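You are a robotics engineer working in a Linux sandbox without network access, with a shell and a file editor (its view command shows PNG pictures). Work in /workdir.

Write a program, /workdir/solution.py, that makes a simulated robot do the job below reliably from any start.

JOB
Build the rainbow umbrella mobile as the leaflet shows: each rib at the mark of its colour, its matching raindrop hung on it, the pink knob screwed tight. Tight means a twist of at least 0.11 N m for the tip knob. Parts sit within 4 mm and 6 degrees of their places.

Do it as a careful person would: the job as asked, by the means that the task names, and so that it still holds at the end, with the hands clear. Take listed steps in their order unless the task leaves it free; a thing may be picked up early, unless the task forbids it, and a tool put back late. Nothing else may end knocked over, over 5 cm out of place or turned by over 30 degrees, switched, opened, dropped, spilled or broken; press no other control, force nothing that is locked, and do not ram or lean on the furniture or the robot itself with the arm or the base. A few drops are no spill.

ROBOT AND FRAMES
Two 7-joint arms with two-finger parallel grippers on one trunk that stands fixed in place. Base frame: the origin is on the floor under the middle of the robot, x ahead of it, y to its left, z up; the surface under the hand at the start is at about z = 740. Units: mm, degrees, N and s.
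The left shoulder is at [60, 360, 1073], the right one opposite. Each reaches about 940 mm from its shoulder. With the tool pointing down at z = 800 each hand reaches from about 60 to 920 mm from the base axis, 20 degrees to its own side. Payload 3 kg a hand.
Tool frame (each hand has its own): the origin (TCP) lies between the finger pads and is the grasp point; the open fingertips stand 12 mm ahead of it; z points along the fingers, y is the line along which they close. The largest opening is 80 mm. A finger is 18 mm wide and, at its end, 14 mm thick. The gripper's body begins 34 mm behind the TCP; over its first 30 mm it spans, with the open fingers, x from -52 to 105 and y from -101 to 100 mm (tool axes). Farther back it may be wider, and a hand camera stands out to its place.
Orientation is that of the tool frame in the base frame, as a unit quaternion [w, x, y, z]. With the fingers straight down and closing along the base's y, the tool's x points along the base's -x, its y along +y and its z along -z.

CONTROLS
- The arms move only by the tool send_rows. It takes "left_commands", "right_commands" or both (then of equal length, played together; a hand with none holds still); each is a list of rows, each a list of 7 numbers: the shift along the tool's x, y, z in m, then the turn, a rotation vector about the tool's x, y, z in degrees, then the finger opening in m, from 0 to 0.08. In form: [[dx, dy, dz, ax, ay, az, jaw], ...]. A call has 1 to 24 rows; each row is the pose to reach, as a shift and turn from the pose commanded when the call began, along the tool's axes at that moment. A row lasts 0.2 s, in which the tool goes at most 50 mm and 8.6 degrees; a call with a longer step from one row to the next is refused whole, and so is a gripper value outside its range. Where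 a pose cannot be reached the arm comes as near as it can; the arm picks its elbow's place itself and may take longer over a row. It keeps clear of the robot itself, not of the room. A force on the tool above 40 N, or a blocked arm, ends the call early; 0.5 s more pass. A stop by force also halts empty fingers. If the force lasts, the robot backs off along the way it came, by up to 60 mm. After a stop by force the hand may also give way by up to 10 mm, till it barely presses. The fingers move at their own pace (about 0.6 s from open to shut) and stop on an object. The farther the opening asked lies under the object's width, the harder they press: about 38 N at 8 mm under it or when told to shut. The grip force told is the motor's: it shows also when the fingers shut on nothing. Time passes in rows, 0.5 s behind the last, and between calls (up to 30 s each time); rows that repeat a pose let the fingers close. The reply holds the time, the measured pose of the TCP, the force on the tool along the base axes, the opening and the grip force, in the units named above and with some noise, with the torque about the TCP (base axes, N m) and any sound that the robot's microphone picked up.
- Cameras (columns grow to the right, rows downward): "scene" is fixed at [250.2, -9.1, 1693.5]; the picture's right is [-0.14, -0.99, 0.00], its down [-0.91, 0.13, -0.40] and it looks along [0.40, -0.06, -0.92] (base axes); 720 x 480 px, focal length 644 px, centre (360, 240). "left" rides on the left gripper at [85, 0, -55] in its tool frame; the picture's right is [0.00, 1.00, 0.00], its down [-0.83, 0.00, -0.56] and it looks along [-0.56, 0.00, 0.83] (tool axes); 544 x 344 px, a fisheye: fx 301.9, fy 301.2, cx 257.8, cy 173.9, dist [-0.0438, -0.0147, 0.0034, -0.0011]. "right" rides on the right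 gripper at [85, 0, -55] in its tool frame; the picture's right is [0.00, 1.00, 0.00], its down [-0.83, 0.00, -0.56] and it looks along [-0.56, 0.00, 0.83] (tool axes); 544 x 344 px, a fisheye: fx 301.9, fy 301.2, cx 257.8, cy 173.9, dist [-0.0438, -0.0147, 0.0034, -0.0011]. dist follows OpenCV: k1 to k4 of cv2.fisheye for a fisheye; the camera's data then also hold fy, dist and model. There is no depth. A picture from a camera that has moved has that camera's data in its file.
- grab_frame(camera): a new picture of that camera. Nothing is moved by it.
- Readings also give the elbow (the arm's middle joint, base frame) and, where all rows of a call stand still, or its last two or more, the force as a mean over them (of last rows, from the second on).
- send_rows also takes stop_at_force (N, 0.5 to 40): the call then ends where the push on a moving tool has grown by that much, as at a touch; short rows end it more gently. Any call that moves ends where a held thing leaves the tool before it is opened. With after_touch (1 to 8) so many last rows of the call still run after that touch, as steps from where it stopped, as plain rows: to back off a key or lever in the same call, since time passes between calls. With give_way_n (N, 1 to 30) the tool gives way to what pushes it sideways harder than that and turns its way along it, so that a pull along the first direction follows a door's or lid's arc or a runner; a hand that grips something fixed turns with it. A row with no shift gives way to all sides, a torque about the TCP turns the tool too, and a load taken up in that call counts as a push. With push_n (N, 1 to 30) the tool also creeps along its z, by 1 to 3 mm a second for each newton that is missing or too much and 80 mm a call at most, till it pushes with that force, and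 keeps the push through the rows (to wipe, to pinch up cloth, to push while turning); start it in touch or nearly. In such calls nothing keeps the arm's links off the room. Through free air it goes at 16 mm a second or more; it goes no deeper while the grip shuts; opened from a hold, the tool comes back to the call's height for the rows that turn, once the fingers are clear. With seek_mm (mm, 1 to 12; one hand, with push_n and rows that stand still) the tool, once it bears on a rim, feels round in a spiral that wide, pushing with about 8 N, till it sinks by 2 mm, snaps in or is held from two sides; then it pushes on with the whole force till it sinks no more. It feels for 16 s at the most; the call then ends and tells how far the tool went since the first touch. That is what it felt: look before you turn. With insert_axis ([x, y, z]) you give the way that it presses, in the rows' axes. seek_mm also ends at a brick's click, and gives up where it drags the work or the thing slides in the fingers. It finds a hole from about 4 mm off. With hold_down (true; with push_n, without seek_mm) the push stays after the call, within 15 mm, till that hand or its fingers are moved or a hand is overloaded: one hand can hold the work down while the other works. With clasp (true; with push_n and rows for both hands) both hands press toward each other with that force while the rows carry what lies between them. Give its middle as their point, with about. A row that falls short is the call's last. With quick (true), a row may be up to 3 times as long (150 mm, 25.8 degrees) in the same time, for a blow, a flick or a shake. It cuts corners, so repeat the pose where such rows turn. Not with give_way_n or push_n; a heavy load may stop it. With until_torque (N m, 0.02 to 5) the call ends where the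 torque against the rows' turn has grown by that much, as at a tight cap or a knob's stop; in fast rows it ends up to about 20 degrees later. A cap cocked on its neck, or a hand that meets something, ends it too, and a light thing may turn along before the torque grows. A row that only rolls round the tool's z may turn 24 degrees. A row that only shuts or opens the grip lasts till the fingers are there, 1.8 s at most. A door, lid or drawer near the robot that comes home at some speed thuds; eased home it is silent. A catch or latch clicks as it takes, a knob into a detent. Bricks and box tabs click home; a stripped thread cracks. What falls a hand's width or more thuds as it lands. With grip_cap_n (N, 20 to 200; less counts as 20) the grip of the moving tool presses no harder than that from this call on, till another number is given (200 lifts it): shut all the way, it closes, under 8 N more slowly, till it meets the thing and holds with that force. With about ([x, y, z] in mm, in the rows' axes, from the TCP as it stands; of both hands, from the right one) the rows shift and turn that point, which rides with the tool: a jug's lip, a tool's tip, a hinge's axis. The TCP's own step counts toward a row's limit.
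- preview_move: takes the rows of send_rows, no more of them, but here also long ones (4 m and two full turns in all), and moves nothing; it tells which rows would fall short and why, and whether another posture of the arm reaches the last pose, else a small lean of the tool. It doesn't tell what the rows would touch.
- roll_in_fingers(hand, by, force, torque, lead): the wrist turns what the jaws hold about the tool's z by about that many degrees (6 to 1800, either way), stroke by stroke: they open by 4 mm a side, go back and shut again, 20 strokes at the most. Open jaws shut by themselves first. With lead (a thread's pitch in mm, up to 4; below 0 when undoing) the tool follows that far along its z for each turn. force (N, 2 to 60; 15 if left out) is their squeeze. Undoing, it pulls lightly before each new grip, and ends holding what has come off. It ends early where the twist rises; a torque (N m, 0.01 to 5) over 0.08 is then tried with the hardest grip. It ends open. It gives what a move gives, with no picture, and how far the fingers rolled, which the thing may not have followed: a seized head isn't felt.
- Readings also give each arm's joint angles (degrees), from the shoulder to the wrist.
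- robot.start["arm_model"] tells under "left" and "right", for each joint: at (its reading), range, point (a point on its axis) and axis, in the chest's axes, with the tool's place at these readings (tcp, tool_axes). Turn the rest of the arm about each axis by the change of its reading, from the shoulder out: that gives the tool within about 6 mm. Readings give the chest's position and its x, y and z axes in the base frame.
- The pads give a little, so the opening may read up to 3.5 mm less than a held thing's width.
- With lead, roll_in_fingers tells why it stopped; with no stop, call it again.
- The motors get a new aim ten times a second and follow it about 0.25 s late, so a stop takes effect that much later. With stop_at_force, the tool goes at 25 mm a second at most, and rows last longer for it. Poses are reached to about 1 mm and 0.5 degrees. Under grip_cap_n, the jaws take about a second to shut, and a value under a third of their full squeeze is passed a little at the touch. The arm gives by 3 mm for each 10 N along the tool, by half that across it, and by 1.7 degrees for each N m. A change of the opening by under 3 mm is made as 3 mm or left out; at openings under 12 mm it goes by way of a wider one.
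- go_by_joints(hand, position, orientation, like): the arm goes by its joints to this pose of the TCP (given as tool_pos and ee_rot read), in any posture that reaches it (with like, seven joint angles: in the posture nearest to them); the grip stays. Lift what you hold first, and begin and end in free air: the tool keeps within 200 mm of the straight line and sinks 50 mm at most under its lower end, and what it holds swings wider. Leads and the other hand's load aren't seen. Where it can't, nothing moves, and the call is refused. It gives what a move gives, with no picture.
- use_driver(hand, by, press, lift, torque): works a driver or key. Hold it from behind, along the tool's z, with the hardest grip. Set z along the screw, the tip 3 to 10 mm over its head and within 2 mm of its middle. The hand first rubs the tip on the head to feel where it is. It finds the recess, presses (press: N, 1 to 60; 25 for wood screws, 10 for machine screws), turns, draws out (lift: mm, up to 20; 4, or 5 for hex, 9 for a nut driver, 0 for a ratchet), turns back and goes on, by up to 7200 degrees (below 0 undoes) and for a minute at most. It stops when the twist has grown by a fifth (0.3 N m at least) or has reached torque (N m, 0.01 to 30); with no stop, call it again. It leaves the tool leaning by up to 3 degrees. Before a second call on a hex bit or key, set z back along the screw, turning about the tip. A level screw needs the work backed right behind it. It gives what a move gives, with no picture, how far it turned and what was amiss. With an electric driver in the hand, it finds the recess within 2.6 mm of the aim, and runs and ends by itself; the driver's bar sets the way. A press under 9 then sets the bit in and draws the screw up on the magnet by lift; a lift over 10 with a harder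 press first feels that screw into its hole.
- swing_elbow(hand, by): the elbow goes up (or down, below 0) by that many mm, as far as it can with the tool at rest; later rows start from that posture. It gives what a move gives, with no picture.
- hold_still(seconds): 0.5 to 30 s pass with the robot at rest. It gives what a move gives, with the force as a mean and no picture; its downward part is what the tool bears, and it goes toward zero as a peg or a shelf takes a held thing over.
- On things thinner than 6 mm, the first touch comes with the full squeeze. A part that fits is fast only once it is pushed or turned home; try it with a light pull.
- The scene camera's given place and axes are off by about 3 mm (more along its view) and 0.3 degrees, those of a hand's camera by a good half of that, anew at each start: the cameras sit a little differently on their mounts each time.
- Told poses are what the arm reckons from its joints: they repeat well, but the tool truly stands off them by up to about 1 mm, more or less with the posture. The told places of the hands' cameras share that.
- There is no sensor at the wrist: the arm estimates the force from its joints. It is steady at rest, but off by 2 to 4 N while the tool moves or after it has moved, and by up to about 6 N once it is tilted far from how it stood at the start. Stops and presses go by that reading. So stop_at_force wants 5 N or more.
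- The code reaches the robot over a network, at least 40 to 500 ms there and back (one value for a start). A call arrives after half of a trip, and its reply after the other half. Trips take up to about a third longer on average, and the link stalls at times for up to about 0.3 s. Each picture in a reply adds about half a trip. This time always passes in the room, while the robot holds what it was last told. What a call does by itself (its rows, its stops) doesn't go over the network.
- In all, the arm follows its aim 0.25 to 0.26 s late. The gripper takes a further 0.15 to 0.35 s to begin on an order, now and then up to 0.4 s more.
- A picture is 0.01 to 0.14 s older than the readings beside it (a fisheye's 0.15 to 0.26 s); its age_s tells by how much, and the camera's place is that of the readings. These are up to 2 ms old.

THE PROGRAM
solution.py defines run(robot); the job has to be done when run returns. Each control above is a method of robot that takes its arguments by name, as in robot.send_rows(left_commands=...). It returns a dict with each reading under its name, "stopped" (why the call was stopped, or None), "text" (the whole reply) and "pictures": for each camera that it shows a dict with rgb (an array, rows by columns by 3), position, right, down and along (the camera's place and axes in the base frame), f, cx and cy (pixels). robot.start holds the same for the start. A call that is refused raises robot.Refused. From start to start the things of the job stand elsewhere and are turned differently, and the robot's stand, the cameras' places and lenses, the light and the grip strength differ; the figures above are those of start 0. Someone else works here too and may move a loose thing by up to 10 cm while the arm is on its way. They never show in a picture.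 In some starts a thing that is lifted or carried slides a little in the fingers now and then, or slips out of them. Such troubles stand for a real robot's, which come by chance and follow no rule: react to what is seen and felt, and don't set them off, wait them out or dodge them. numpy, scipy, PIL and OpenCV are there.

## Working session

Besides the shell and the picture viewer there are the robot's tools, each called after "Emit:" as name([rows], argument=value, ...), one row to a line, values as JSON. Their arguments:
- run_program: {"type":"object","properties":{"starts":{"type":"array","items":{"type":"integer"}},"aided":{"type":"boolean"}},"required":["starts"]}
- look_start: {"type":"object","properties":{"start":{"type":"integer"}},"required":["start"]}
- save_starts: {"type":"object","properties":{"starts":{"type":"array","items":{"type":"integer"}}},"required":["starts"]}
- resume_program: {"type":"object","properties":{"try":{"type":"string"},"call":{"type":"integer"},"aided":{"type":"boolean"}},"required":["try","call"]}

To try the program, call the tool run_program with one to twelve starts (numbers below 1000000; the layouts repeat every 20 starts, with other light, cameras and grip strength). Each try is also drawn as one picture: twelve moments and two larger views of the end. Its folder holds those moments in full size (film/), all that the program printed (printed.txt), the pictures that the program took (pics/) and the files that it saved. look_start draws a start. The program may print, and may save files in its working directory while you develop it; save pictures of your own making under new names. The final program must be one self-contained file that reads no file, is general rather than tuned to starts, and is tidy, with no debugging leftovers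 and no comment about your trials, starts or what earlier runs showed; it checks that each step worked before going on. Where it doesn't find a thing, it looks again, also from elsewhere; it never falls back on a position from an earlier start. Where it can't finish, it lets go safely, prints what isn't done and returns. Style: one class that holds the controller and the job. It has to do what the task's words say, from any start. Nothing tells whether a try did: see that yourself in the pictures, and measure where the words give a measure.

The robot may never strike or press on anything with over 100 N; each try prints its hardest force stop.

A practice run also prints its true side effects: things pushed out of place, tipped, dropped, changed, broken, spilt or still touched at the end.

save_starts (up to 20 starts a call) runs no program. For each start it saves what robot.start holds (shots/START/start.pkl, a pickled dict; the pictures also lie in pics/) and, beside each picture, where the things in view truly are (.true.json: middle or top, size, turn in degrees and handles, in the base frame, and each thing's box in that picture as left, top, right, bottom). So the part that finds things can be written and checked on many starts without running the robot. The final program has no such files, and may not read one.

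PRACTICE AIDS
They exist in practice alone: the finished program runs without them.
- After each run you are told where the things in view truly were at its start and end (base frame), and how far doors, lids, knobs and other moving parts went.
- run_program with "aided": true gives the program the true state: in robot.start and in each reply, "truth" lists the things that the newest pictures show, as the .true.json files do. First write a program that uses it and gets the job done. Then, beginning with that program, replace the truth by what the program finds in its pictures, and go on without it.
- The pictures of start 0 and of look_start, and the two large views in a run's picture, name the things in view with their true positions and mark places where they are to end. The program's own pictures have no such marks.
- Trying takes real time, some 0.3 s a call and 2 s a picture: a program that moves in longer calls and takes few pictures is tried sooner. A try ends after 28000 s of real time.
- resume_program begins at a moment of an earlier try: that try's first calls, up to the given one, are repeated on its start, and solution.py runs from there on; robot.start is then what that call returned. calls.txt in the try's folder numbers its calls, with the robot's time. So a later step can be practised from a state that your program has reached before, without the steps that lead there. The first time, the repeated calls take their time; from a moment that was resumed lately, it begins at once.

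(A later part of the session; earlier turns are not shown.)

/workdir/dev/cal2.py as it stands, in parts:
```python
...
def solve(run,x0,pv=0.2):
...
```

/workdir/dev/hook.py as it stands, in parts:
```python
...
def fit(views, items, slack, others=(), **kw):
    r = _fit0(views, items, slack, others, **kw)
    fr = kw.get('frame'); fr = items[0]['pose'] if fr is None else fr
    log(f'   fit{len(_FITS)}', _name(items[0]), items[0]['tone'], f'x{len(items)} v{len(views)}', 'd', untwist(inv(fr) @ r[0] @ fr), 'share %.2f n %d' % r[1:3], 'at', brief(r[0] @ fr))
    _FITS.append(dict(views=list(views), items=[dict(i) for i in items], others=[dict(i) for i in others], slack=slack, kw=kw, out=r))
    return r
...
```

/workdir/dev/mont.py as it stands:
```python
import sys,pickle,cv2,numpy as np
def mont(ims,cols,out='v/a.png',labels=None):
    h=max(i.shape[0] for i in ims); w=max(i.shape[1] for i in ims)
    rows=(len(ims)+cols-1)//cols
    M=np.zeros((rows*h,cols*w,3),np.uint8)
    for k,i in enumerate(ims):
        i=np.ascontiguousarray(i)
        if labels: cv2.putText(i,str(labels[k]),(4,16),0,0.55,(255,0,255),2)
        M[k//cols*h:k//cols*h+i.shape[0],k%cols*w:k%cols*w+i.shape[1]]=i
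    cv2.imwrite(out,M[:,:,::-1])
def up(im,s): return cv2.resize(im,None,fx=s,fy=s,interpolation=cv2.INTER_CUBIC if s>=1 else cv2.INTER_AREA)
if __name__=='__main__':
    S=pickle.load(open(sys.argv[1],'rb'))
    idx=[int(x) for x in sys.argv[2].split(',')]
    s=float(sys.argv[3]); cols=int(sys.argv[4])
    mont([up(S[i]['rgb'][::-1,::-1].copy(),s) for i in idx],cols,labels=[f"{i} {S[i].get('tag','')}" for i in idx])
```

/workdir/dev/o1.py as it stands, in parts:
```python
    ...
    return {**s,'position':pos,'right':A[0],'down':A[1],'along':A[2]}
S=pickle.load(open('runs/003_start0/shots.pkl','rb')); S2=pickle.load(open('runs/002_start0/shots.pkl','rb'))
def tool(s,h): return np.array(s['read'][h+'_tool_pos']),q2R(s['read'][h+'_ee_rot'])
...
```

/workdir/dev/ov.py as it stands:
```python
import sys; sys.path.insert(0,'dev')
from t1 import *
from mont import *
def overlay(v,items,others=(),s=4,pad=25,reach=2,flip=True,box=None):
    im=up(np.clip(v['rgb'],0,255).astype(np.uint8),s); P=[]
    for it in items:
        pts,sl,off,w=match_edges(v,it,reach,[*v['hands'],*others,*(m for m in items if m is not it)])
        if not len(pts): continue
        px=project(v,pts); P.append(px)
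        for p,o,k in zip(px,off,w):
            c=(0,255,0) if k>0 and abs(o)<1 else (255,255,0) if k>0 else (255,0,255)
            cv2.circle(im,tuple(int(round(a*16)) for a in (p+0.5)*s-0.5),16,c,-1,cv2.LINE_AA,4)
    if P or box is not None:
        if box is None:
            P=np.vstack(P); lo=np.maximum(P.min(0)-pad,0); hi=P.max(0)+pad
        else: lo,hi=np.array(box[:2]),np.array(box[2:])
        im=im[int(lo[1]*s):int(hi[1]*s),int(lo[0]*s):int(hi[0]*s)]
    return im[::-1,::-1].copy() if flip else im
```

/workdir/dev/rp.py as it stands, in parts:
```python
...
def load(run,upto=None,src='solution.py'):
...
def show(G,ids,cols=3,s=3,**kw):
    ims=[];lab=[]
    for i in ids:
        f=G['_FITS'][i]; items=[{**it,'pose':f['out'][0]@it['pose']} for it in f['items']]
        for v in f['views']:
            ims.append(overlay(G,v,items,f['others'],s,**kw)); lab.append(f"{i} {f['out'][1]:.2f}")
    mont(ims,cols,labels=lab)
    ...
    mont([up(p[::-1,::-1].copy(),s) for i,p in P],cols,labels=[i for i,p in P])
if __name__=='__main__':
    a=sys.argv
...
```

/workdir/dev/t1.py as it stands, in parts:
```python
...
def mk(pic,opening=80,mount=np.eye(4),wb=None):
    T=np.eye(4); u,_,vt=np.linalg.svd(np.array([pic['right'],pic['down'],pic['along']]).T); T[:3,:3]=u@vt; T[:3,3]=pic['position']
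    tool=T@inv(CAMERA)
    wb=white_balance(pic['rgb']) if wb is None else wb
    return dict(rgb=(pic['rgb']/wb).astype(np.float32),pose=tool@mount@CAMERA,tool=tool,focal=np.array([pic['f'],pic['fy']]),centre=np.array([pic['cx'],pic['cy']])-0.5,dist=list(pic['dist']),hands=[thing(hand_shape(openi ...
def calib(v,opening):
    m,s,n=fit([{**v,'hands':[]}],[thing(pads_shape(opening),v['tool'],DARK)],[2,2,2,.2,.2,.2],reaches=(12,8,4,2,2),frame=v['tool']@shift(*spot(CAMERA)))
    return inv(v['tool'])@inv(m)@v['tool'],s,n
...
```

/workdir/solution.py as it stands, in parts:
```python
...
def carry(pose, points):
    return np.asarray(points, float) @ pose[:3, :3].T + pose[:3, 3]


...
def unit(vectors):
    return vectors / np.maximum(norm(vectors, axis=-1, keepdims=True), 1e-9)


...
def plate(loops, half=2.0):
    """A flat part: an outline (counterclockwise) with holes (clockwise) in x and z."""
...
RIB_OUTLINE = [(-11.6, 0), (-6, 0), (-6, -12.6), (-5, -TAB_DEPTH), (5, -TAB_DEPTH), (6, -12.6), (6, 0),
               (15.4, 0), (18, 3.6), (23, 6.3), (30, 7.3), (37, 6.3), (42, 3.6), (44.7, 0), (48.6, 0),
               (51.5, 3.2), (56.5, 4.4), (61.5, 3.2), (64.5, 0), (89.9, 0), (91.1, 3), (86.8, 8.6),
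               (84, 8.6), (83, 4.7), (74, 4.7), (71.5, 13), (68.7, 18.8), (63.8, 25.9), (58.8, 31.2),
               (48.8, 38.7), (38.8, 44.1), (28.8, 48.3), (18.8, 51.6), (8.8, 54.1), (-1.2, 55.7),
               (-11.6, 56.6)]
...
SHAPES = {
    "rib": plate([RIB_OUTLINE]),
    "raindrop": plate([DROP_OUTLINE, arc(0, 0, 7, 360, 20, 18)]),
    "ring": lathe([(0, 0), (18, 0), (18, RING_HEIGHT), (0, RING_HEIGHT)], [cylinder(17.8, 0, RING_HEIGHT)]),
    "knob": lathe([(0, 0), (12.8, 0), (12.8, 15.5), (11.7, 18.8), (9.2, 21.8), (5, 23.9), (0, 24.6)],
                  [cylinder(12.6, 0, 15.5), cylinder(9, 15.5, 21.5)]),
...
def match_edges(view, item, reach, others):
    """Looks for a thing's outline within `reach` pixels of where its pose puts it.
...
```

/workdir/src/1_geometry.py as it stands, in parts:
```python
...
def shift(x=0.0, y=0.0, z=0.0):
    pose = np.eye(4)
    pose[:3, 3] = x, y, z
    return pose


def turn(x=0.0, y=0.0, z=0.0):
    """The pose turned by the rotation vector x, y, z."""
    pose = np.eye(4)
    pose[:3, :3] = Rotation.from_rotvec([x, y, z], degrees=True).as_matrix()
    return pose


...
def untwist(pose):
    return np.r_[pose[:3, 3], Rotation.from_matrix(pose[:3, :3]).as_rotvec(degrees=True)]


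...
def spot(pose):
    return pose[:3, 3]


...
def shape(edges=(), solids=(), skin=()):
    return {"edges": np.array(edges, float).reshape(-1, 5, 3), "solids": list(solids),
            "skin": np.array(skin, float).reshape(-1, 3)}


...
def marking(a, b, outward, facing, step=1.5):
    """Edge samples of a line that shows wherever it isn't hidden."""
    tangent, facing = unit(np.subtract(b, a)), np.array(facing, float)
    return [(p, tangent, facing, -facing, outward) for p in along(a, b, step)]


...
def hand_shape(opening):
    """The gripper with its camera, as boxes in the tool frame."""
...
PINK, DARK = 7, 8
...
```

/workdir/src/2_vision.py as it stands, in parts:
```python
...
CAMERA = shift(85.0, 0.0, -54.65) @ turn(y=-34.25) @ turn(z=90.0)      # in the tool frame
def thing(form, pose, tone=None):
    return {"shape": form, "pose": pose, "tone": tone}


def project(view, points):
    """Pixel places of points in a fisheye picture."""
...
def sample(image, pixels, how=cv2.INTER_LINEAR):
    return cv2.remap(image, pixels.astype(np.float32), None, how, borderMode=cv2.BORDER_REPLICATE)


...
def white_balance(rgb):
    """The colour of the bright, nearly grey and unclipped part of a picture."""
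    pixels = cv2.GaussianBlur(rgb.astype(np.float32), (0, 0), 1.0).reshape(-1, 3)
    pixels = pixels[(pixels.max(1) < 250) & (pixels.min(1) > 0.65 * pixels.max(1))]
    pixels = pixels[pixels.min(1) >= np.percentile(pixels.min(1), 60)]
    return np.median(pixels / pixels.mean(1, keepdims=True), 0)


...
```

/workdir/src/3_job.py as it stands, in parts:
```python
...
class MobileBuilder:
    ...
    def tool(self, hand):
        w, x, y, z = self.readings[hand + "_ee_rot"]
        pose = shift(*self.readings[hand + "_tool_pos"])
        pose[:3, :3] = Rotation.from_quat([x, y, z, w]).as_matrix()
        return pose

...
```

View /workdir/v/a.png

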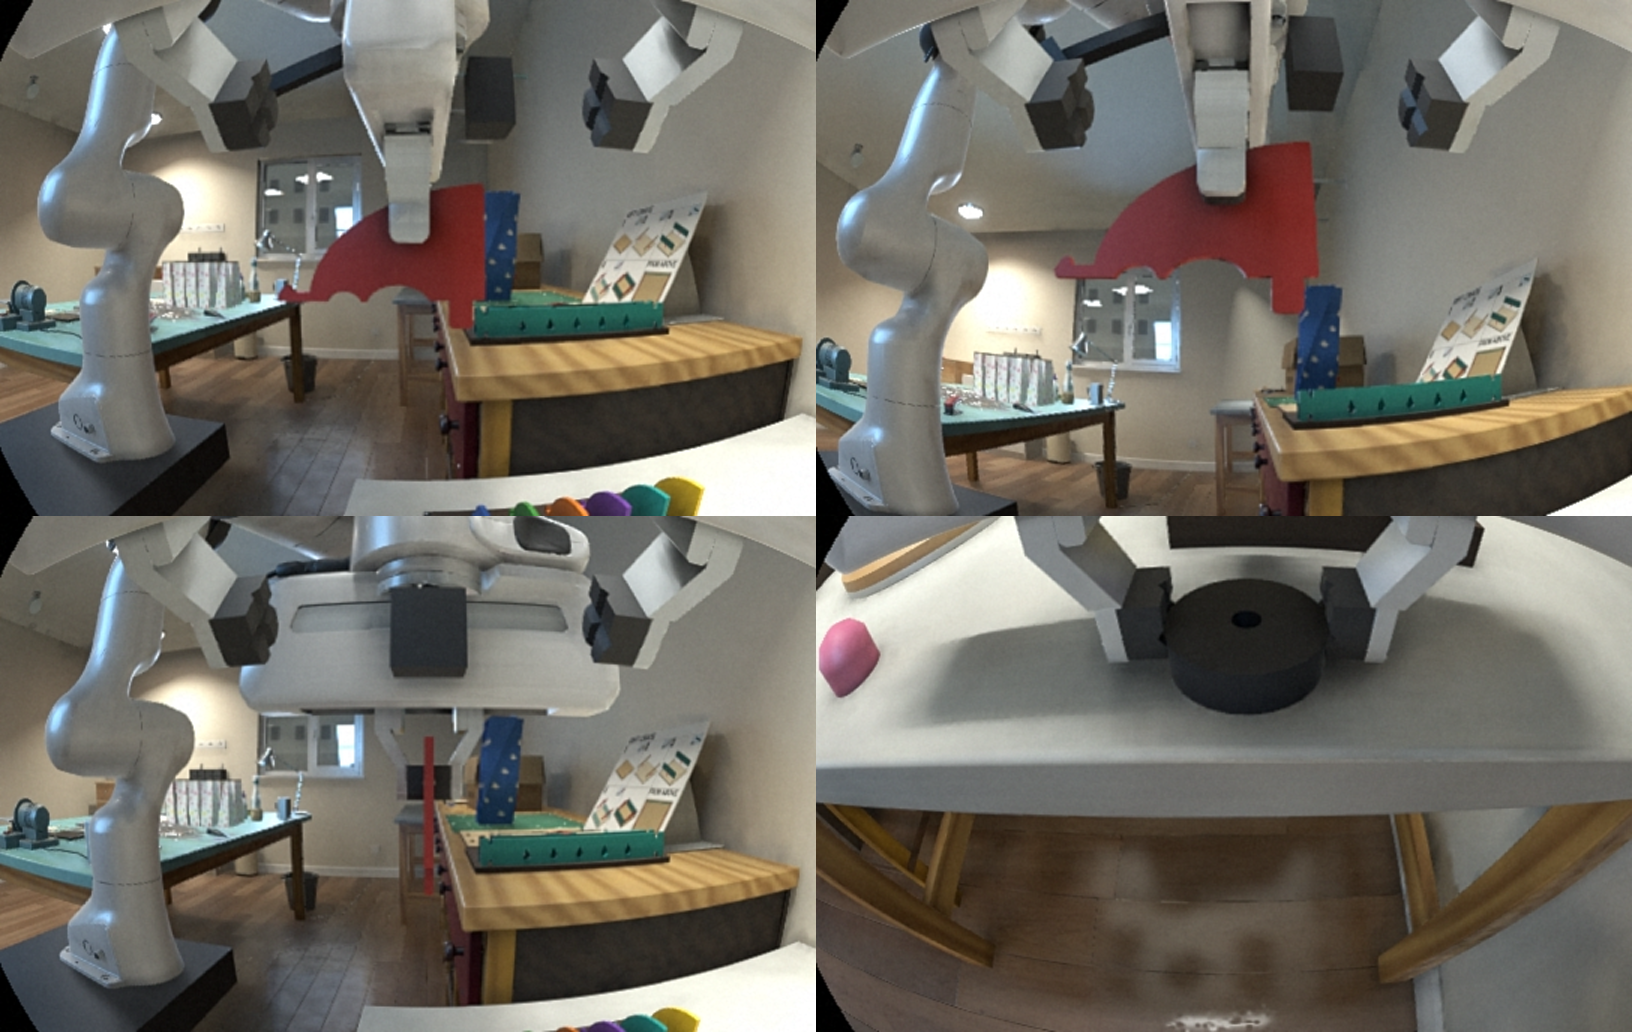

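```bash
cd /workdir && cat > dev/ref1.py <<'EOF'
import sys; sys.path.insert(0,'dev')
from rp import *
G=load('008_start0',src='runs/008_start0/solution.py'); globals().update({k:v for k,v in G.items() if not k.startswith('__')})
def resid(kind,outline,sel):
    O=np.array(outline); A=O; B=np.roll(O,-1,0); T=unit(B-A); N=np.c_[T[:,1],-T[:,0]]
    acc=[[] for _ in O]
    for v,items,others in sel:
        for it in items:
            pts,sl,off,w=match_edges(v,it,3,[*v['hands'],*(o for o in others if o is not it)])
            q=carry(inv(it['pose']),pts)[:,[0,2]]; s=(sl@it['pose'][:3,:3])
            for p,g,o,k in zip(q,s,off,w):
                if k<0.5: continue
                t=np.clip(((p-A)*T).sum(1),0,norm(B-A,axis=1)); d=norm(A+T*t[:,None]-p,axis=1)
                for i in np.flatnonzero(d<0.05):
                    c=g[[0,2]]@N[i]
                    if abs(c)>0.55*norm(g): acc[i].append(o/c)
    for i,a in enumerate(acc):
        if a: print(i,A[i],B[i],len(a),'%.2f'%np.median(a),'sd %.2f'%np.std(a))
sel=[]
for f in _FITS:
    if f['items'][0]['shape'] is SHAPES['stand'] and len(f['views'])==1 and f['out'][1]>0.8:
        m=f['out'][0]; ribs=[{**o,'pose':m@o['pose']} for o in f['others'] if o['shape'] is SHAPES['rib'] and abs(o['pose'][2,3]-828)<2]
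        held=[o for o in f['others'] if o['shape'] is SHAPES['rib'] and o['pose'][2,3]>840]
        sel.append((f['views'][0],ribs,ribs+held+[{**f['items'][0],'pose':m@f['items'][0]['pose']}]))
print('mounted',len(sel)); resid('rib',RIB_OUTLINE,sel)
sel=[]
for f in _FITS:
    if f['items'][0]['shape'] is SHAPES['rib'] and len(f['views'])==1 and len(f['items'])>2:
        m=f['out'][0]; ribs=[{**o,'pose':m@o['pose']} for o in f['items']]
        sel.append((f['views'][0],ribs,ribs+f['others']))
print('rack',len(sel)); resid('rib',RIB_OUTLINE,sel)
show(G,[21,50,51,53],2,3)
EOF
python3 dev/ref1.py
```

```text
replay ended: Trouble('the left hand did not get where it should')
mounted 15
0 [-11.6   0. ] [-6.  0.] 26 -0.53 sd 0.95
6 [6. 0.] [15.4  0. ] 9 0.25 sd 0.24
7 [15.4  0. ] [18.   3.6] 22 0.08 sd 0.37
8 [18.   3.6] [23.   6.3] 37 0.15 sd 0.30
9 [23.   6.3] [30.   7.3] 52 -0.01 sd 0.27
10 [30.   7.3] [37.   6.3] 52 -0.02 sd 0.32
11 [37.   6.3] [42.   3.6] 39 -0.10 sd 0.27
12 [42.   3.6] [44.7  0. ] 27 -0.33 sd 0.50
13 [44.7  0. ] [48.6  0. ] 32 0.98 sd 1.17
14 [48.6  0. ] [51.5  3.2] 39 0.72 sd 0.57
15 [51.5  3.2] [56.5  4.4] 66 0.90 sd 0.37
16 [56.5  4.4] [61.5  3.2] 65 0.70 sd 0.33
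17 [61.5  3.2] [64.5  0. ] 40 0.34 sd 0.30
18 [64.5  0. ] [89.9  0. ] 269 2.26 sd 1.17
19 [89.9  0. ] [91.1  3. ] 109 0.29 sd 1.00
20 [91.1  3. ] [86.8  8.6] 185 -1.03 sd 0.99
21 [86.8  8.6] [84.   8.6] 43 -2.15 sd 0.61
22 [84.   8.6] [83.   4.7] 31 -2.05 sd 0.68
23 [83.   4.7] [74.   4.7] 69 -2.22 sd 0.71
24 [74.   4.7] [71.5 13. ] 88 0.32 sd 0.26
25 [71.5 13. ] [68.7 18.8] 68 0.29 sd 0.36
26 [68.7 18.8] [63.8 25.9] 85 0.18 sd 0.23
27 [63.8 25.9] [58.8 31.2] 138 0.01 sd 0.27
28 [58.8 31.2] [48.8 38.7] 174 0.05 sd 0.38
29 [48.8 38.7] [38.8 44.1] 139 0.28 sd 0.61
30 [38.8 44.1] [28.8 48.3] 99 0.72 sd 0.60
31 [28.8 48.3] [18.8 51.6] 99 0.95 sd 0.67
32 [18.8 51.6] [ 8.8 54.1] 70 1.05 sd 0.76
33 [ 8.8 54.1] [-1.2 55.7] 49 1.20 sd 0.82
34 [-1.2 55.7] [-11.6  56.6] 52 0.05 sd 1.20
35 [-11.6  56.6] [-11.6   0. ] 226 -0.56 sd 0.70
rack 5
7 [15.4  0. ] [18.   3.6] 15 1.21 sd 0.17
8 [18.   3.6] [23.   6.3] 28 1.44 sd 0.34
9 [23.   6.3] [30.   7.3] 16 1.11 sd 0.25
10 [30.   7.3] [37.   6.3] 19 0.84 sd 0.25
11 [37.   6.3] [42.   3.6] 12 0.65 sd 0.28
12 [42.   3.6] [44.7  0. ] 8 0.09 sd 0.24
14 [48.6  0. ] [51.5  3.2] 17 1.46 sd 0.18
15 [51.5  3.2] [56.5  4.4] 18 1.44 sd 0.32
16 [56.5  4.4] [61.5  3.2] 24 0.97 sd 0.37
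17 [61.5  3.2] [64.5  0. ] 13 0.27 sd 0.89
19 [89.9  0. ] [91.1  3. ] 39 1.65 sd 0.63
20 [91.1  3. ] [86.8  8.6] 74 0.23 sd 1.26
22 [84.   8.6] [83.   4.7] 2 -0.59 sd 0.20
23 [83.   4.7] [74.   4.7] 28 -1.57 sd 0.91
24 [74.   4.7] [71.5 13. ] 46 1.14 sd 0.27
25 [71.5 13. ] [68.7 18.8] 36 0.83 sd 0.19
26 [68.7 18.8] [63.8 25.9] 48 0.46 sd 0.16
27 [63.8 25.9] [58.8 31.2] 28 0.14 sd 0.18
28 [58.8 31.2] [48.8 38.7] 41 0.11 sd 0.25
29 [48.8 38.7] [38.8 44.1] 41 0.15 sd 0.24
30 [38.8 44.1] [28.8 48.3] 35 0.20 sd 0.17
31 [28.8 48.3] [18.8 51.6] 33 0.13 sd 0.56
32 [18.8 51.6] [ 8.8 54.1] 40 0.00 sd 0.17
33 [ 8.8 54.1] [-1.2 55.7] 56 -0.09 sd 0.42
34 [-1.2 55.7] [-11.6  56.6] 133 -0.06 sd 0.67
35 [-11.6  56.6] [-11.6   0. ] 246 0.10 sd 0.44
```

View /workdir/v/a.png

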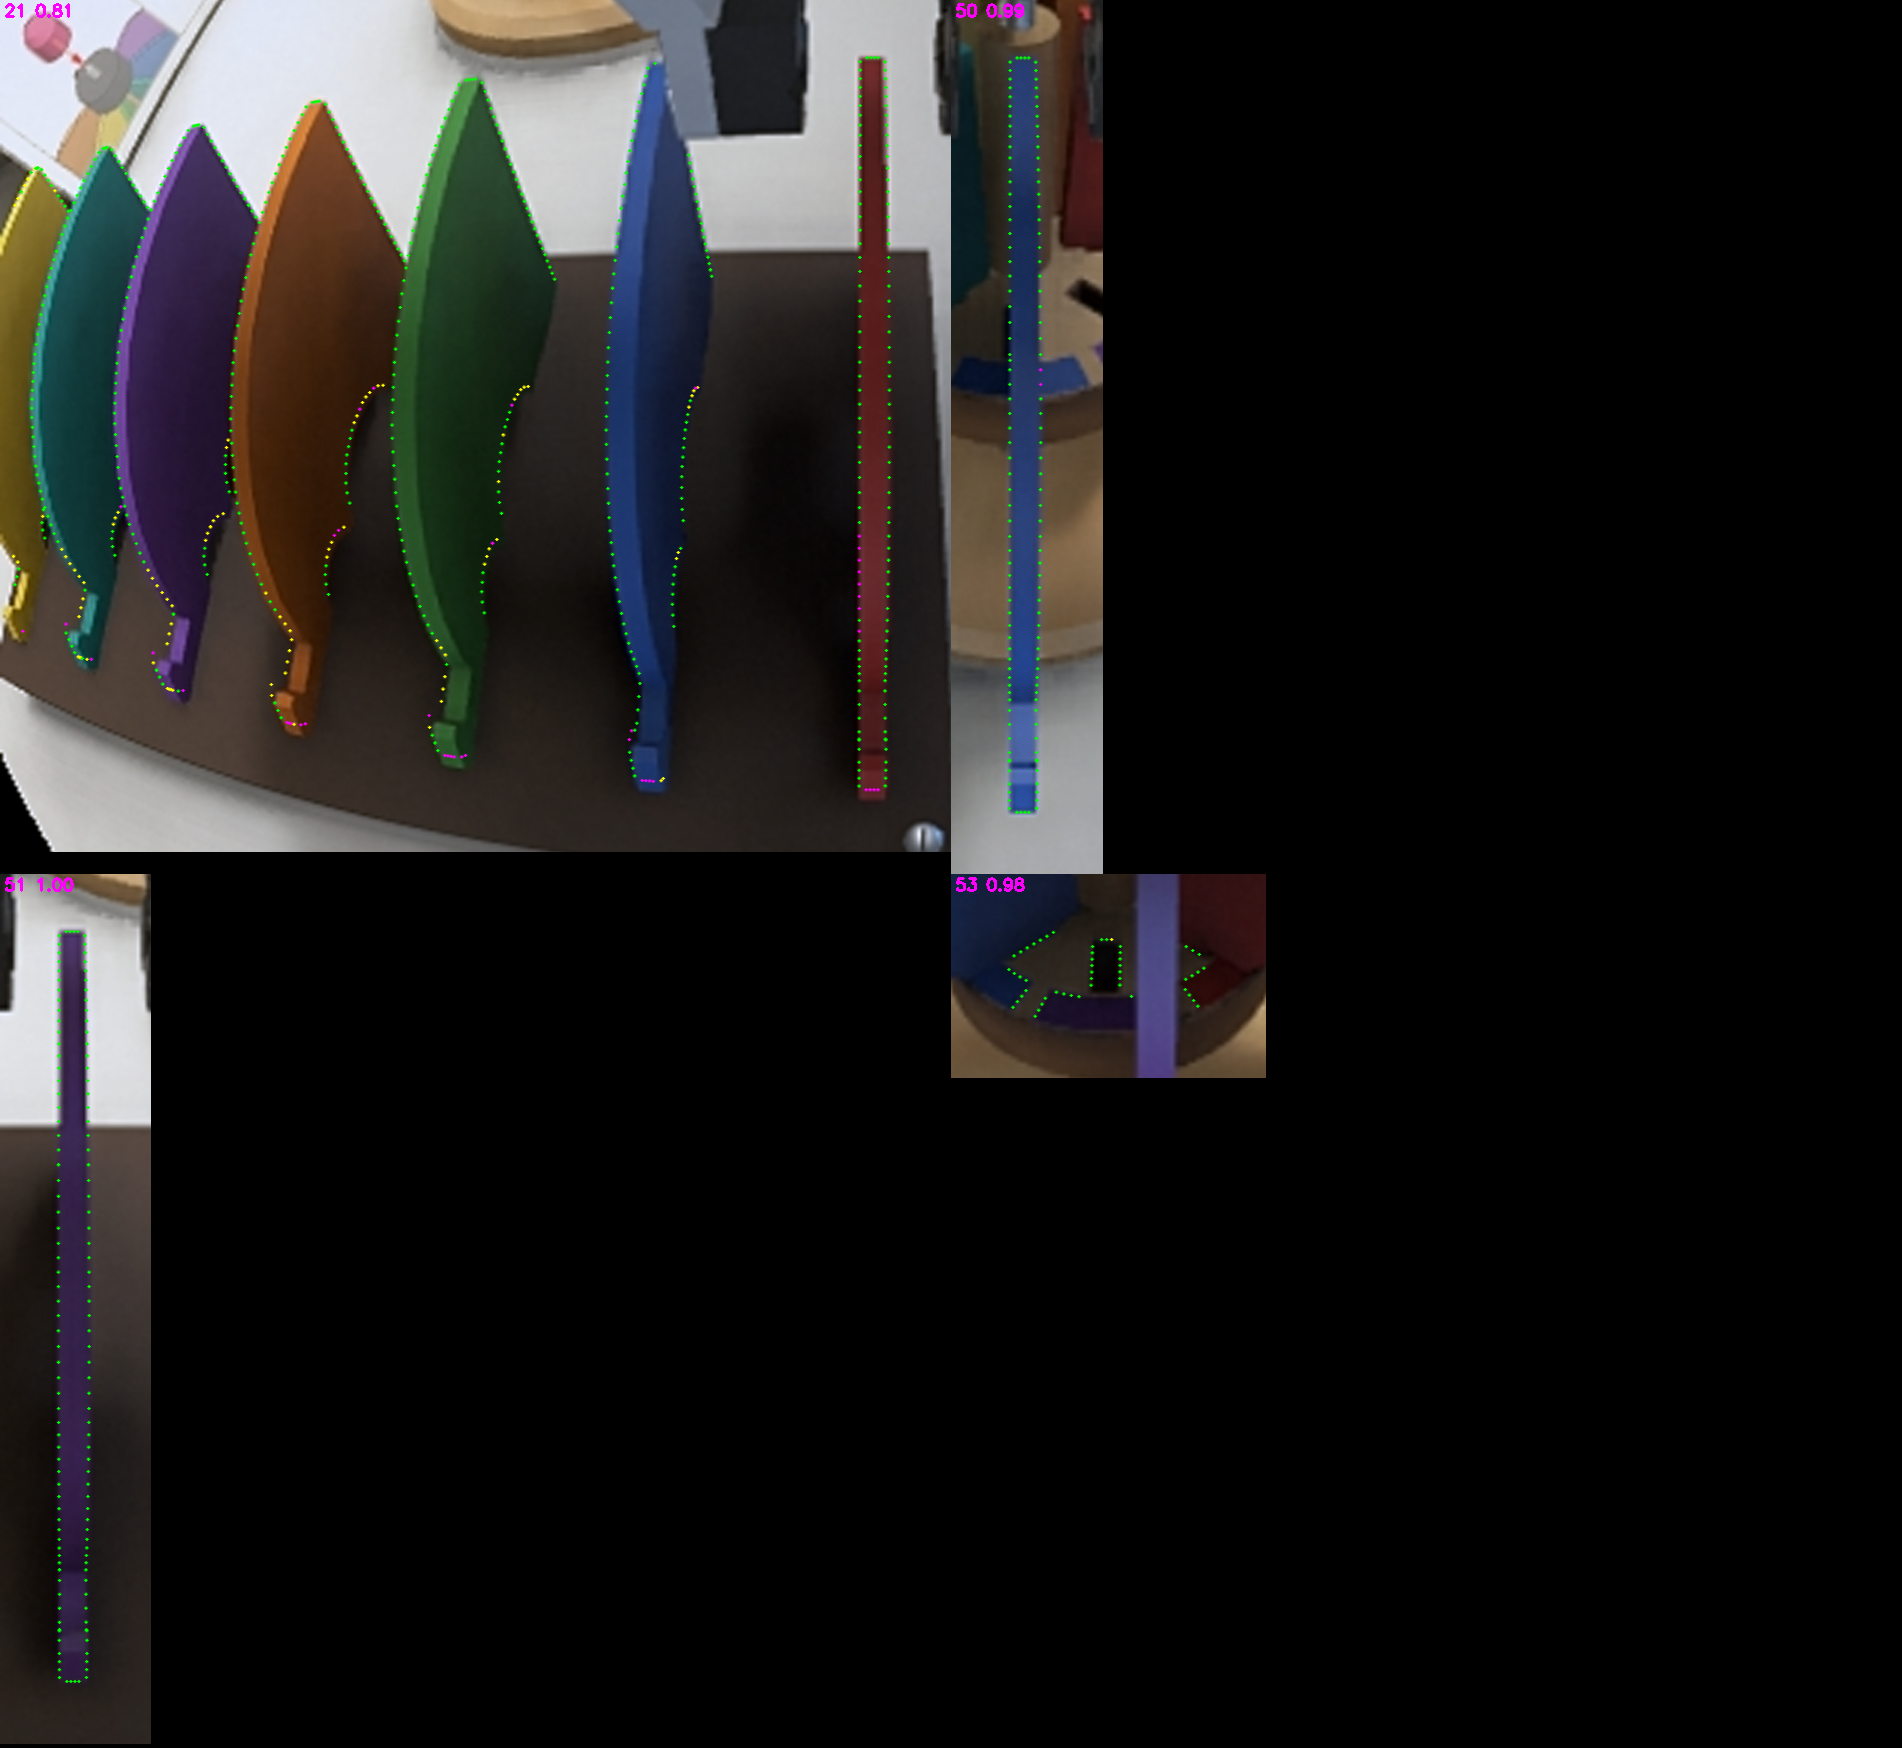

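```bash
cd /workdir && cat > dev/ref2.py <<'EOF'
import sys; sys.path.insert(0,'dev')
from ov import *
S=pickle.load(open('runs/003_start0/shots.pkl','rb'))
wb=white_balance(S[13]['rgb'])
def toolof(r,h):
    w,x,y,z=r[h+'_ee_rot']; p=shift(*r[h+'_tool_pos']); p[:3,:3]=Rotation.from_quat([x,y,z,w]).as_matrix(); return p
M,_,_=calib(mk(S[13],wb=wb),S[13]['read']['right_grip_width']); 
M,_,_=calib(mk(S[4],wb=wb),80)
def rectify(v,P,xr,zr,s):
    X,Z=np.meshgrid(np.arange(xr[0],xr[1],1/s)+.5/s,np.arange(zr[1],zr[0],-1/s)-.5/s)
    px=project(v,carry(P,np.stack([X,0*X,Z],-1)))
    return np.clip(sample(v['rgb'],px,cv2.INTER_LANCZOS4),0,255).astype(np.uint8)
def draw(im,O,xr,zr,s,grid=5):
    ov=im.copy()
    for x in range(int(np.ceil(xr[0]/grid))*grid,int(xr[1]),grid):
        cv2.line(ov,(int((x-xr[0])*s),0),(int((x-xr[0])*s),im.shape[0]),(0,255,255),1); cv2.putText(im,str(x),(int((x-xr[0])*s)+1,12),0,.38,(255,255,0),1)
    for z in range(int(np.ceil(zr[0]/grid))*grid,int(zr[1]),grid):
        cv2.line(ov,(0,int((zr[1]-z)*s)),(im.shape[1],int((zr[1]-z)*s)),(0,255,255),1); cv2.putText(im,str(z),(0,int((zr[1]-z)*s)-1),0,.38,(255,255,0),1)
    im=cv2.addWeighted(im,.85,ov,.15,0)
    for o in O:
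        P=np.array([((x-xr[0])*s,(zr[1]-z)*s) for x,z in o]); cv2.polylines(im,[np.int32(P*16)],True,(0,255,0),1,cv2.LINE_AA,4)
    return im
if __name__=='__main__':
  ims=[]
  for i in (4,5):
    v=mk(S[i],mount=M,wb=wb); L=toolof(S[i]['read'],'left'); v['hands'].append(thing(hand_shape(3.6),L))
    P=L@inv(shift(26.5,0,40.3)@turn(x=180))
    m,sh,n=fit([v],[thing(SHAPES['rib'],P,0)],[3,.01,3,.01,.01,.01],reaches=(8,6,4,2,2))
    print(untwist(inv(P)@m@P),sh); P=m@P
    xr,zr,s=(-16,98),(-17,60),10
    ims.append(draw(rectify(v,P,xr,zr,s),[RIB_OUTLINE],xr,zr,s))
  mont(ims,1)
EOF
python3 dev/ref2.py
```

```text
[ 1.73  0.   -0.08 -0.   -0.    0.  ] 0.7857142857142857
[ 2.11  0.   -0.79 -0.   -0.    0.  ] 0.8562874251497006
```

View /workdir/v/a.png

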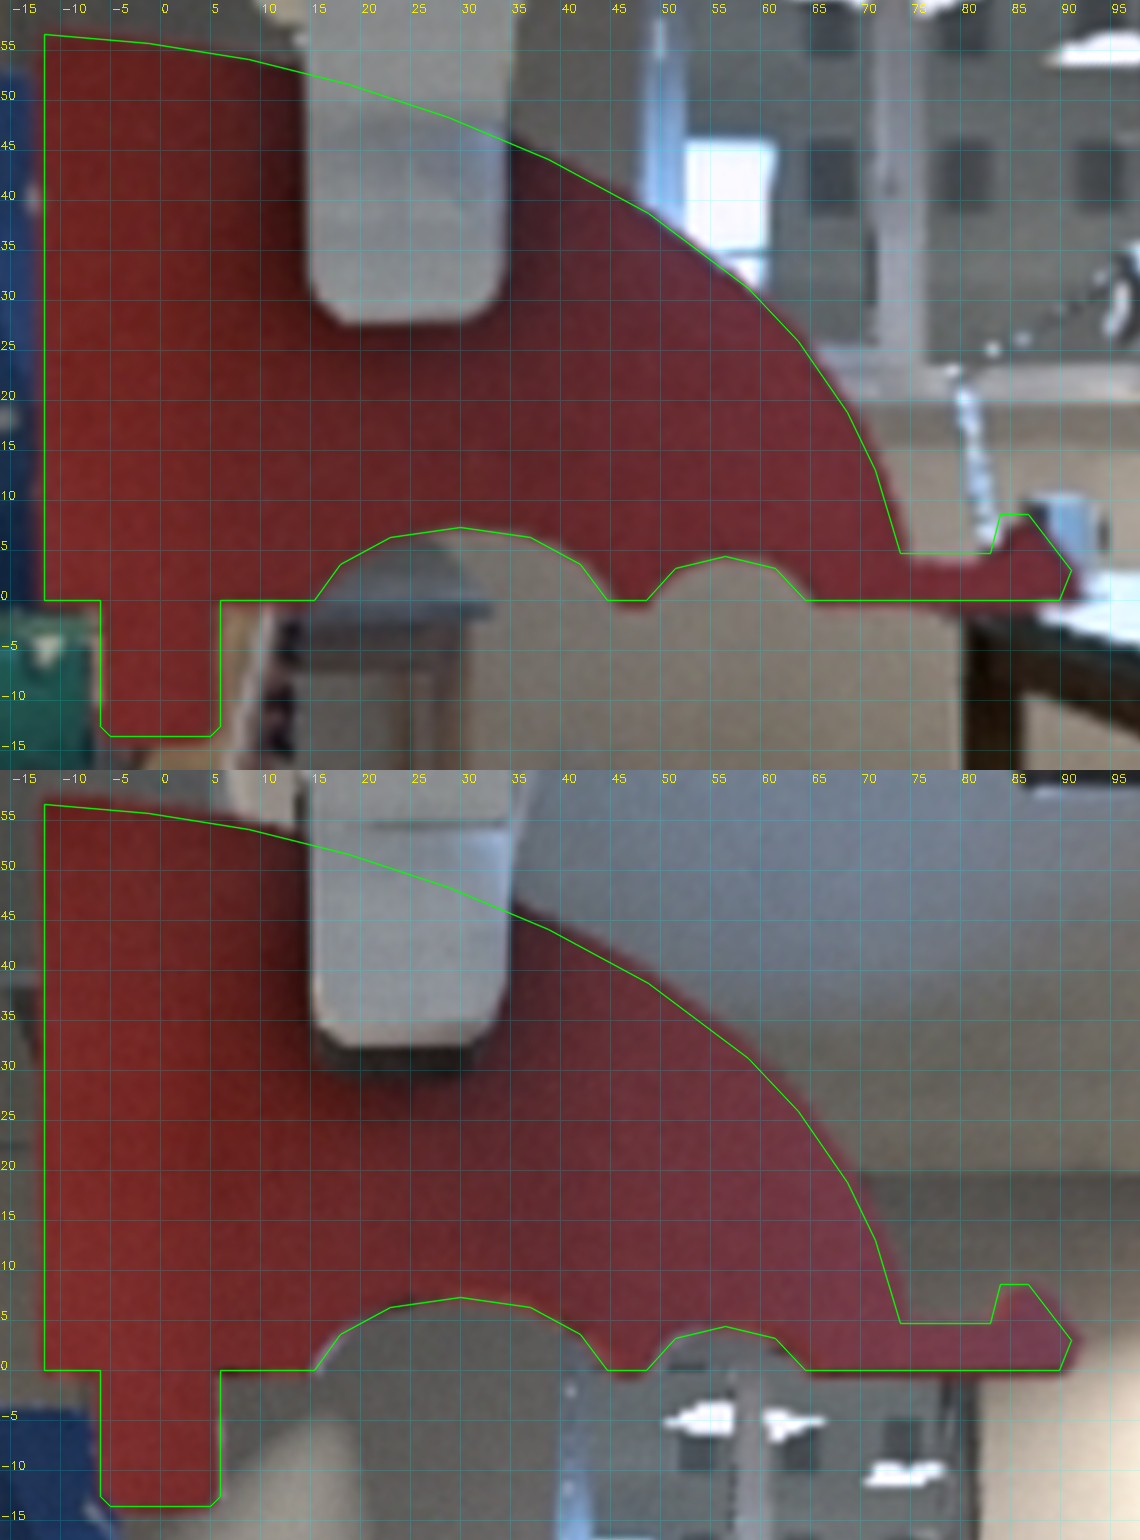

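```bash
cd /workdir && cat > dev/ref3.py <<'EOF'
import sys; sys.path.insert(0,'dev')
from ref2 import *
def refine(O,obs,fixed,slack,iters=4,kind=None,extra=()):
    O=np.array(O,float)
    for it in range(iters):
        form=plate([list(map(tuple,O)),*extra]); A=O; B=np.roll(O,-1,0); T=unit(B-A); N=np.c_[T[:,1],-T[:,0]]; Ln=norm(B-A,axis=1)
        J=[];r=[]
        for o in obs:
            v,others=o['v'],o.get('others',[])
            items=[thing(form,P,t) for P,t in o['parts']]
            m,sh,n=fit([v],items,o['slack'],others,reaches=(4,2.5,2)); o['parts']=[(m@P,t) for P,t in o['parts']]; o['sh']=sh
            items=[thing(form,P,t) for P,t in o['parts']]
            for item in items:
                pts,sl,off,w=match_edges(v,item,3,[*v['hands'],*others,*(x for x in items if x is not item)])
                q=carry(inv(item['pose']),pts)[:,[0,2]]; s=(sl@item['pose'][:3,:3])[:,[0,2]]
                for p,g,of,k in zip(q,s,off,w):
                    if k<0.5: continue
                    t=np.clip(((p-A)*T).sum(1),0,Ln); d=norm(A+T*t[:,None]-p,axis=1); i=d.argmin()
                    if d[i]>0.05: continue
                    row=np.zeros((len(O),2)); f=t[i]/Ln[i]; row[i]+=g*(1-f); row[(i+1)%len(O)]+=g*f
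                    J.append(row.ravel()*o.get('w',1)); r.append(of*o.get('w',1))
        J=np.array(J); r=np.array(r); d=np.zeros(J.shape[1]); pri=np.ones((len(O),2))*0.7
        for i,ax in fixed: pri[i,ax]=1e4
        for _ in range(6):
            w=1/(1+((r-J@d)/0.6)**2); d=np.linalg.solve(J.T@(J*w[:,None])+np.diag(pri.ravel()),J.T@(w*r))
        O=O+d.reshape(-1,2); print(it,np.abs(d).max().round(2),np.median(abs(r)).round(2),[round(o['sh'],2) for o in obs])
    return O
if __name__=='__main__':
    O=[(-12,0),(-6,0),(-6,-13),(-5,-14),(5,-14),(6,-13),(6,0),(15.6,0),(18.2,4),(23.4,7),(30.5,8),(37.6,7),(42.8,4),(45.4,0),(49.5,0),(52.4,3.7),(57.5,5),(62.6,3.7),(65.6,0),(92,0),(93,3),(88.5,9),(85.6,9),(84.6,5),(75.4,5),
       (73,13.5),(70.1,19.4),(65.1,26.7),(60,32.1),(49.8,39.7),(39.5,45.2),(29.3,49.5),(19.1,52.9),(8.9,55.4),(-1.4,57.1),(-12,58)]
    obs=[]
    for i in (4,5):
        v=mk(S[i],mount=M,wb=wb); L=toolof(S[i]['read'],'left'); v['hands'].append(thing(hand_shape(3.6),L))
        obs.append(dict(v=v,parts=[(L@inv(shift(24.5,0,41.3)@turn(x=180)),0)],slack=[3,3,3,.05,1,.05],w=1.5))
    import rp
    G=rp.load('008_start0',src='runs/008_start0/solution.py')
    for f in G['_FITS']:
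        if f['items'][0]['shape'] is G['SHAPES']['rib'] and len(f['views'])==1 and len(f['items'])>2:
            obs.append(dict(v=f['views'][0],parts=[(shift(0,.5,0)@f['out'][0]@o['pose'],o['tone']) for o in f['items']],slack=[1,1,1,.1,.1,.3]))
    fixed=[(0,0),(35,0),(0,1),(1,1),(6,1),(7,1),(13,1),(14,1),(18,1),(19,1)]+[(k,0) for k in range(26,35)]
    O=refine(O,obs,fixed,None,6)
    print([tuple(map(float,p)) for p in O.round(1)])
    for o in obs: print(untwist(o['parts'][0][0])[:3], Rotation.from_matrix(o['parts'][0][0][:3,:3]).as_euler('ZYX',degrees=True))
    xr,zr,s=(-16,98),(-17,60),10
    mont([draw(rectify(obs[1]['v'],obs[1]['parts'][0][0],xr,zr,s),[O],xr,zr,s)],1)
EOF
python3 dev/ref3.py
```

```text
replay ended: Trouble('the left hand did not get where it should')
0 1.1 0.19 [np.float64(0.83), np.float64(0.9), np.float64(0.93), np.float64(0.86), np.float64(0.77), np.float64(0.89), np.float64(0.86)]
1 0.47 0.14 [np.float64(0.91), np.float64(0.94), np.float64(0.93), np.float64(0.86), np.float64(0.76), np.float64(0.89), np.float64(0.86)]
2 0.39 0.14 [np.float64(0.91), np.float64(0.92), np.float64(0.93), np.float64(0.86), np.float64(0.77), np.float64(0.89), np.float64(0.86)]
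3 0.2 0.14 [np.float64(0.91), np.float64(0.94), np.float64(0.93), np.float64(0.87), np.float64(0.77), np.float64(0.9), np.float64(0.87)]
4 0.15 0.13 [np.float64(0.91), np.float64(0.93), np.float64(0.93), np.float64(0.87), np.float64(0.77), np.float64(0.89), np.float64(0.87)]
5 0.12 0.13 [np.float64(0.9), np.float64(0.94), np.float64(0.93), np.float64(0.87), np.float64(0.77), np.float64(0.9), np.float64(0.87)]
[(-12.0, 0.0), (-5.4, -0.0), (-6.4, -11.9), (-4.6, -14.1), (4.4, -13.9), (5.8, -12.6), (5.5, 0.0), (15.3, 0.0), (18.4, 3.7), (23.1, 6.7), (29.7, 8.1), (37.2, 7.2), (42.9, 4.3), (46.6, -0.0), (49.1, -0.0), (51.9, 3.4), (57.2, 5.1), (62.8, 3.9), (66.8, -0.0), (91.7, -0.0), (92.8, 2.9), (89.1, 7.9), (86.4, 8.4), (85.4, 4.9), (75.7, 5.0), (73.3, 13.0), (70.1, 19.7), (65.1, 26.6), (60.0, 32.0), (49.8, 39.9), (39.5, 45.6), (29.3, 49.9), (19.1, 53.0), (8.9, 55.4), (-1.4, 57.1), (-12.0, 57.9)]
[505.69  92.52 978.78] [-179.65    0.13   -0.11]
[505.23  92.48 979.33] [-179.64    0.35   -0.1 ]
[494.62 141.52 755.13] [90.    0.09  0.05]
[599.62 141.51 755.13] [89.96  0.05  0.08]
[704.68 141.31 754.95] [90.02 -0.06 -0.08]
[564.44 141.47 754.82] [89.92  0.04  0.18]
[669.45 141.53 755.01] [90.03  0.   -0.04]
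```

View /workdir/v/a.png

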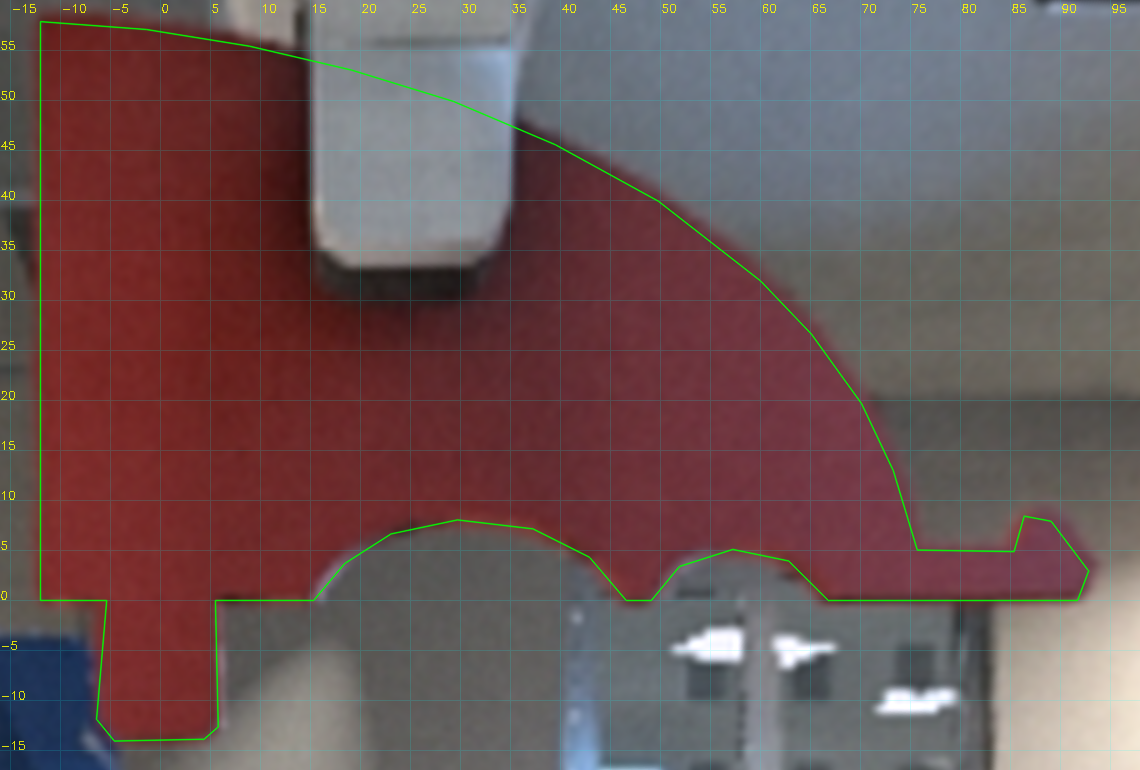

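```bash
cd /workdir && cat > dev/ref4.py <<'EOF'
import sys; sys.path.insert(0,'dev')
from ov import *
def views(run,hand):
    rec=pickle.load(open(f'runs/{run}/rec.pkl','rb')); out=[]; w=80; wb=None
    for n,kw,r in rec:
        if hand+'_grip_width' in r: w=r[hand+'_grip_width']
        if n=='grab_frame' and kw['camera']==hand:
            p=r['pictures'][hand]; wb=white_balance(p['rgb']) if wb is None else wb
            v=mk(p,w,wb=wb); v['pose']=CAMERA; v['hands']=[]; v['op']=w; out.append(v)
    return out
def pads(opening,y1=8.4,y2=7.4,z1=10.45,z2=-4.3,x1=8.8,x2=-8.8):
    edges, front = [], (1, 0, 0)
    for side in (-1, 1):
        y=lambda depth: side * (opening / 2 + depth)
        edges += marking((x1, y(y1), -3), (x1, y(y1), 9), (0, side, 0), front, 0.8)
        edges += marking((x1, y(2), z1), (x1, y(7), z1), (0, 0, 1), front, 0.8)
        edges += marking((-7, y(y2), z2), (7, y(y2), z2), (0, side, 0), (0, 0, -1), 1.2)
        edges += marking((x2, y(2), z2), (x2, y(6), z2), (-1, 0, 0), (0, 0, -1), 0.8)
    return shape(edges)
V=views('007_start0','left')+views('008_start0','left')
C=shift(*spot(CAMERA))
for y1,y2 in ((8.4,7.4),(9.0,8.0),(9.5,8.4)):
  print(y1)
  for op in (80,60,48,16,3.6):
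    R=[]
    for v in V:
        if abs(v['op']-op)<1:
            m,sh,n=fit([v],[thing(pads(v['op'],y1,y2),np.eye(4),DARK)],[4,4,4,.02,.02,.02],reaches=(8,4,2,2),frame=C)
            R.append([*untwist(inv(C)@inv(m)@C)[:3],sh])
    print('  ',op,len(R),np.median(R,0),np.std(R,0))
  R=[]
  for s in range(20):
        d=pickle.load(open(f'shots/{s}/start.pkl','rb'))
        for h in ('left','right'):
            v=mk(d['pictures'][h]); v['pose']=CAMERA; v['hands']=[]
            m,sh,n=fit([v],[thing(pads(80,y1,y2),np.eye(4),DARK)],[4,4,4,.02,.02,.02],reaches=(12,8,4,2,2),frame=C); R.append([*untwist(inv(C)@inv(m)@C)[:3],sh])
  R=np.array(R); print('   all',R.mean(0),R.std(0), 'in cam axes',(R[:,:3]@CAMERA[:3,:3]).mean(0),(R[:,:3]@CAMERA[:3,:3]).std(0))
EOF
python3 dev/ref4.py
```

```text
8.4
   80 4 [-0.58  1.58 -0.38  0.95] [0.01 0.   0.01 0.05]
   60 1 [-0.94  1.53 -0.19  0.87] [0. 0. 0. 0.]
   48 1 [-1.31  1.54 -0.08  0.91] [0. 0. 0. 0.]
   16 16 [-3.29  1.54  0.95  0.84] [0.1  0.01 0.33 0.05]
   3.6 25 [-5.45  1.48  3.81  0.7 ] [0.52 0.07 0.63 0.08]
   all [-1.76 -0.16  1.61  0.99] [1.55 0.88 2.3  0.02] in cam axes [-0.16  0.55  2.32] [0.88 0.84 2.65]
9.0
   80 4 [ 0.34  1.6  -1.03  0.97] [0.02 0.   0.02 0.03]
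   60 1 [ 0.31  1.56 -0.94  0.93] [0. 0. 0. 0.]
   48 1 [ 0.12  1.58 -1.    1.  ] [0. 0. 0. 0.]
   16 16 [-0.32  1.61 -0.7   1.  ] [0.14 0.01 0.08 0.08]
   3.6 25 [-0.9   1.56 -0.41  0.87] [0.44 0.02 0.39 0.09]
   all [-0.86 -0.16  0.97  0.99] [1.56 0.89 2.33 0.02] in cam axes [-0.16  0.16  1.29] [0.89 0.84 2.68]
9.5
   80 4 [ 1.1   1.62 -1.48  0.96] [0.02 0.   0.01 0.04]
   60 1 [ 1.19  1.57 -1.54  0.93] [0. 0. 0. 0.]
   48 1 [ 1.2   1.59 -1.66  1.  ] [0. 0. 0. 0.]
   16 16 [ 1.68  1.65 -2.11  0.97] [0.1  0.01 0.1  0.08]
   3.6 25 [ 1.69  1.63 -2.08  0.97] [0.09 0.03 0.14 0.1 ]
   all [-0.12 -0.16  0.53  0.99] [1.57 0.9  2.35 0.02] in cam axes [-0.16 -0.2   0.51] [0.9  0.84 2.7 ]
```

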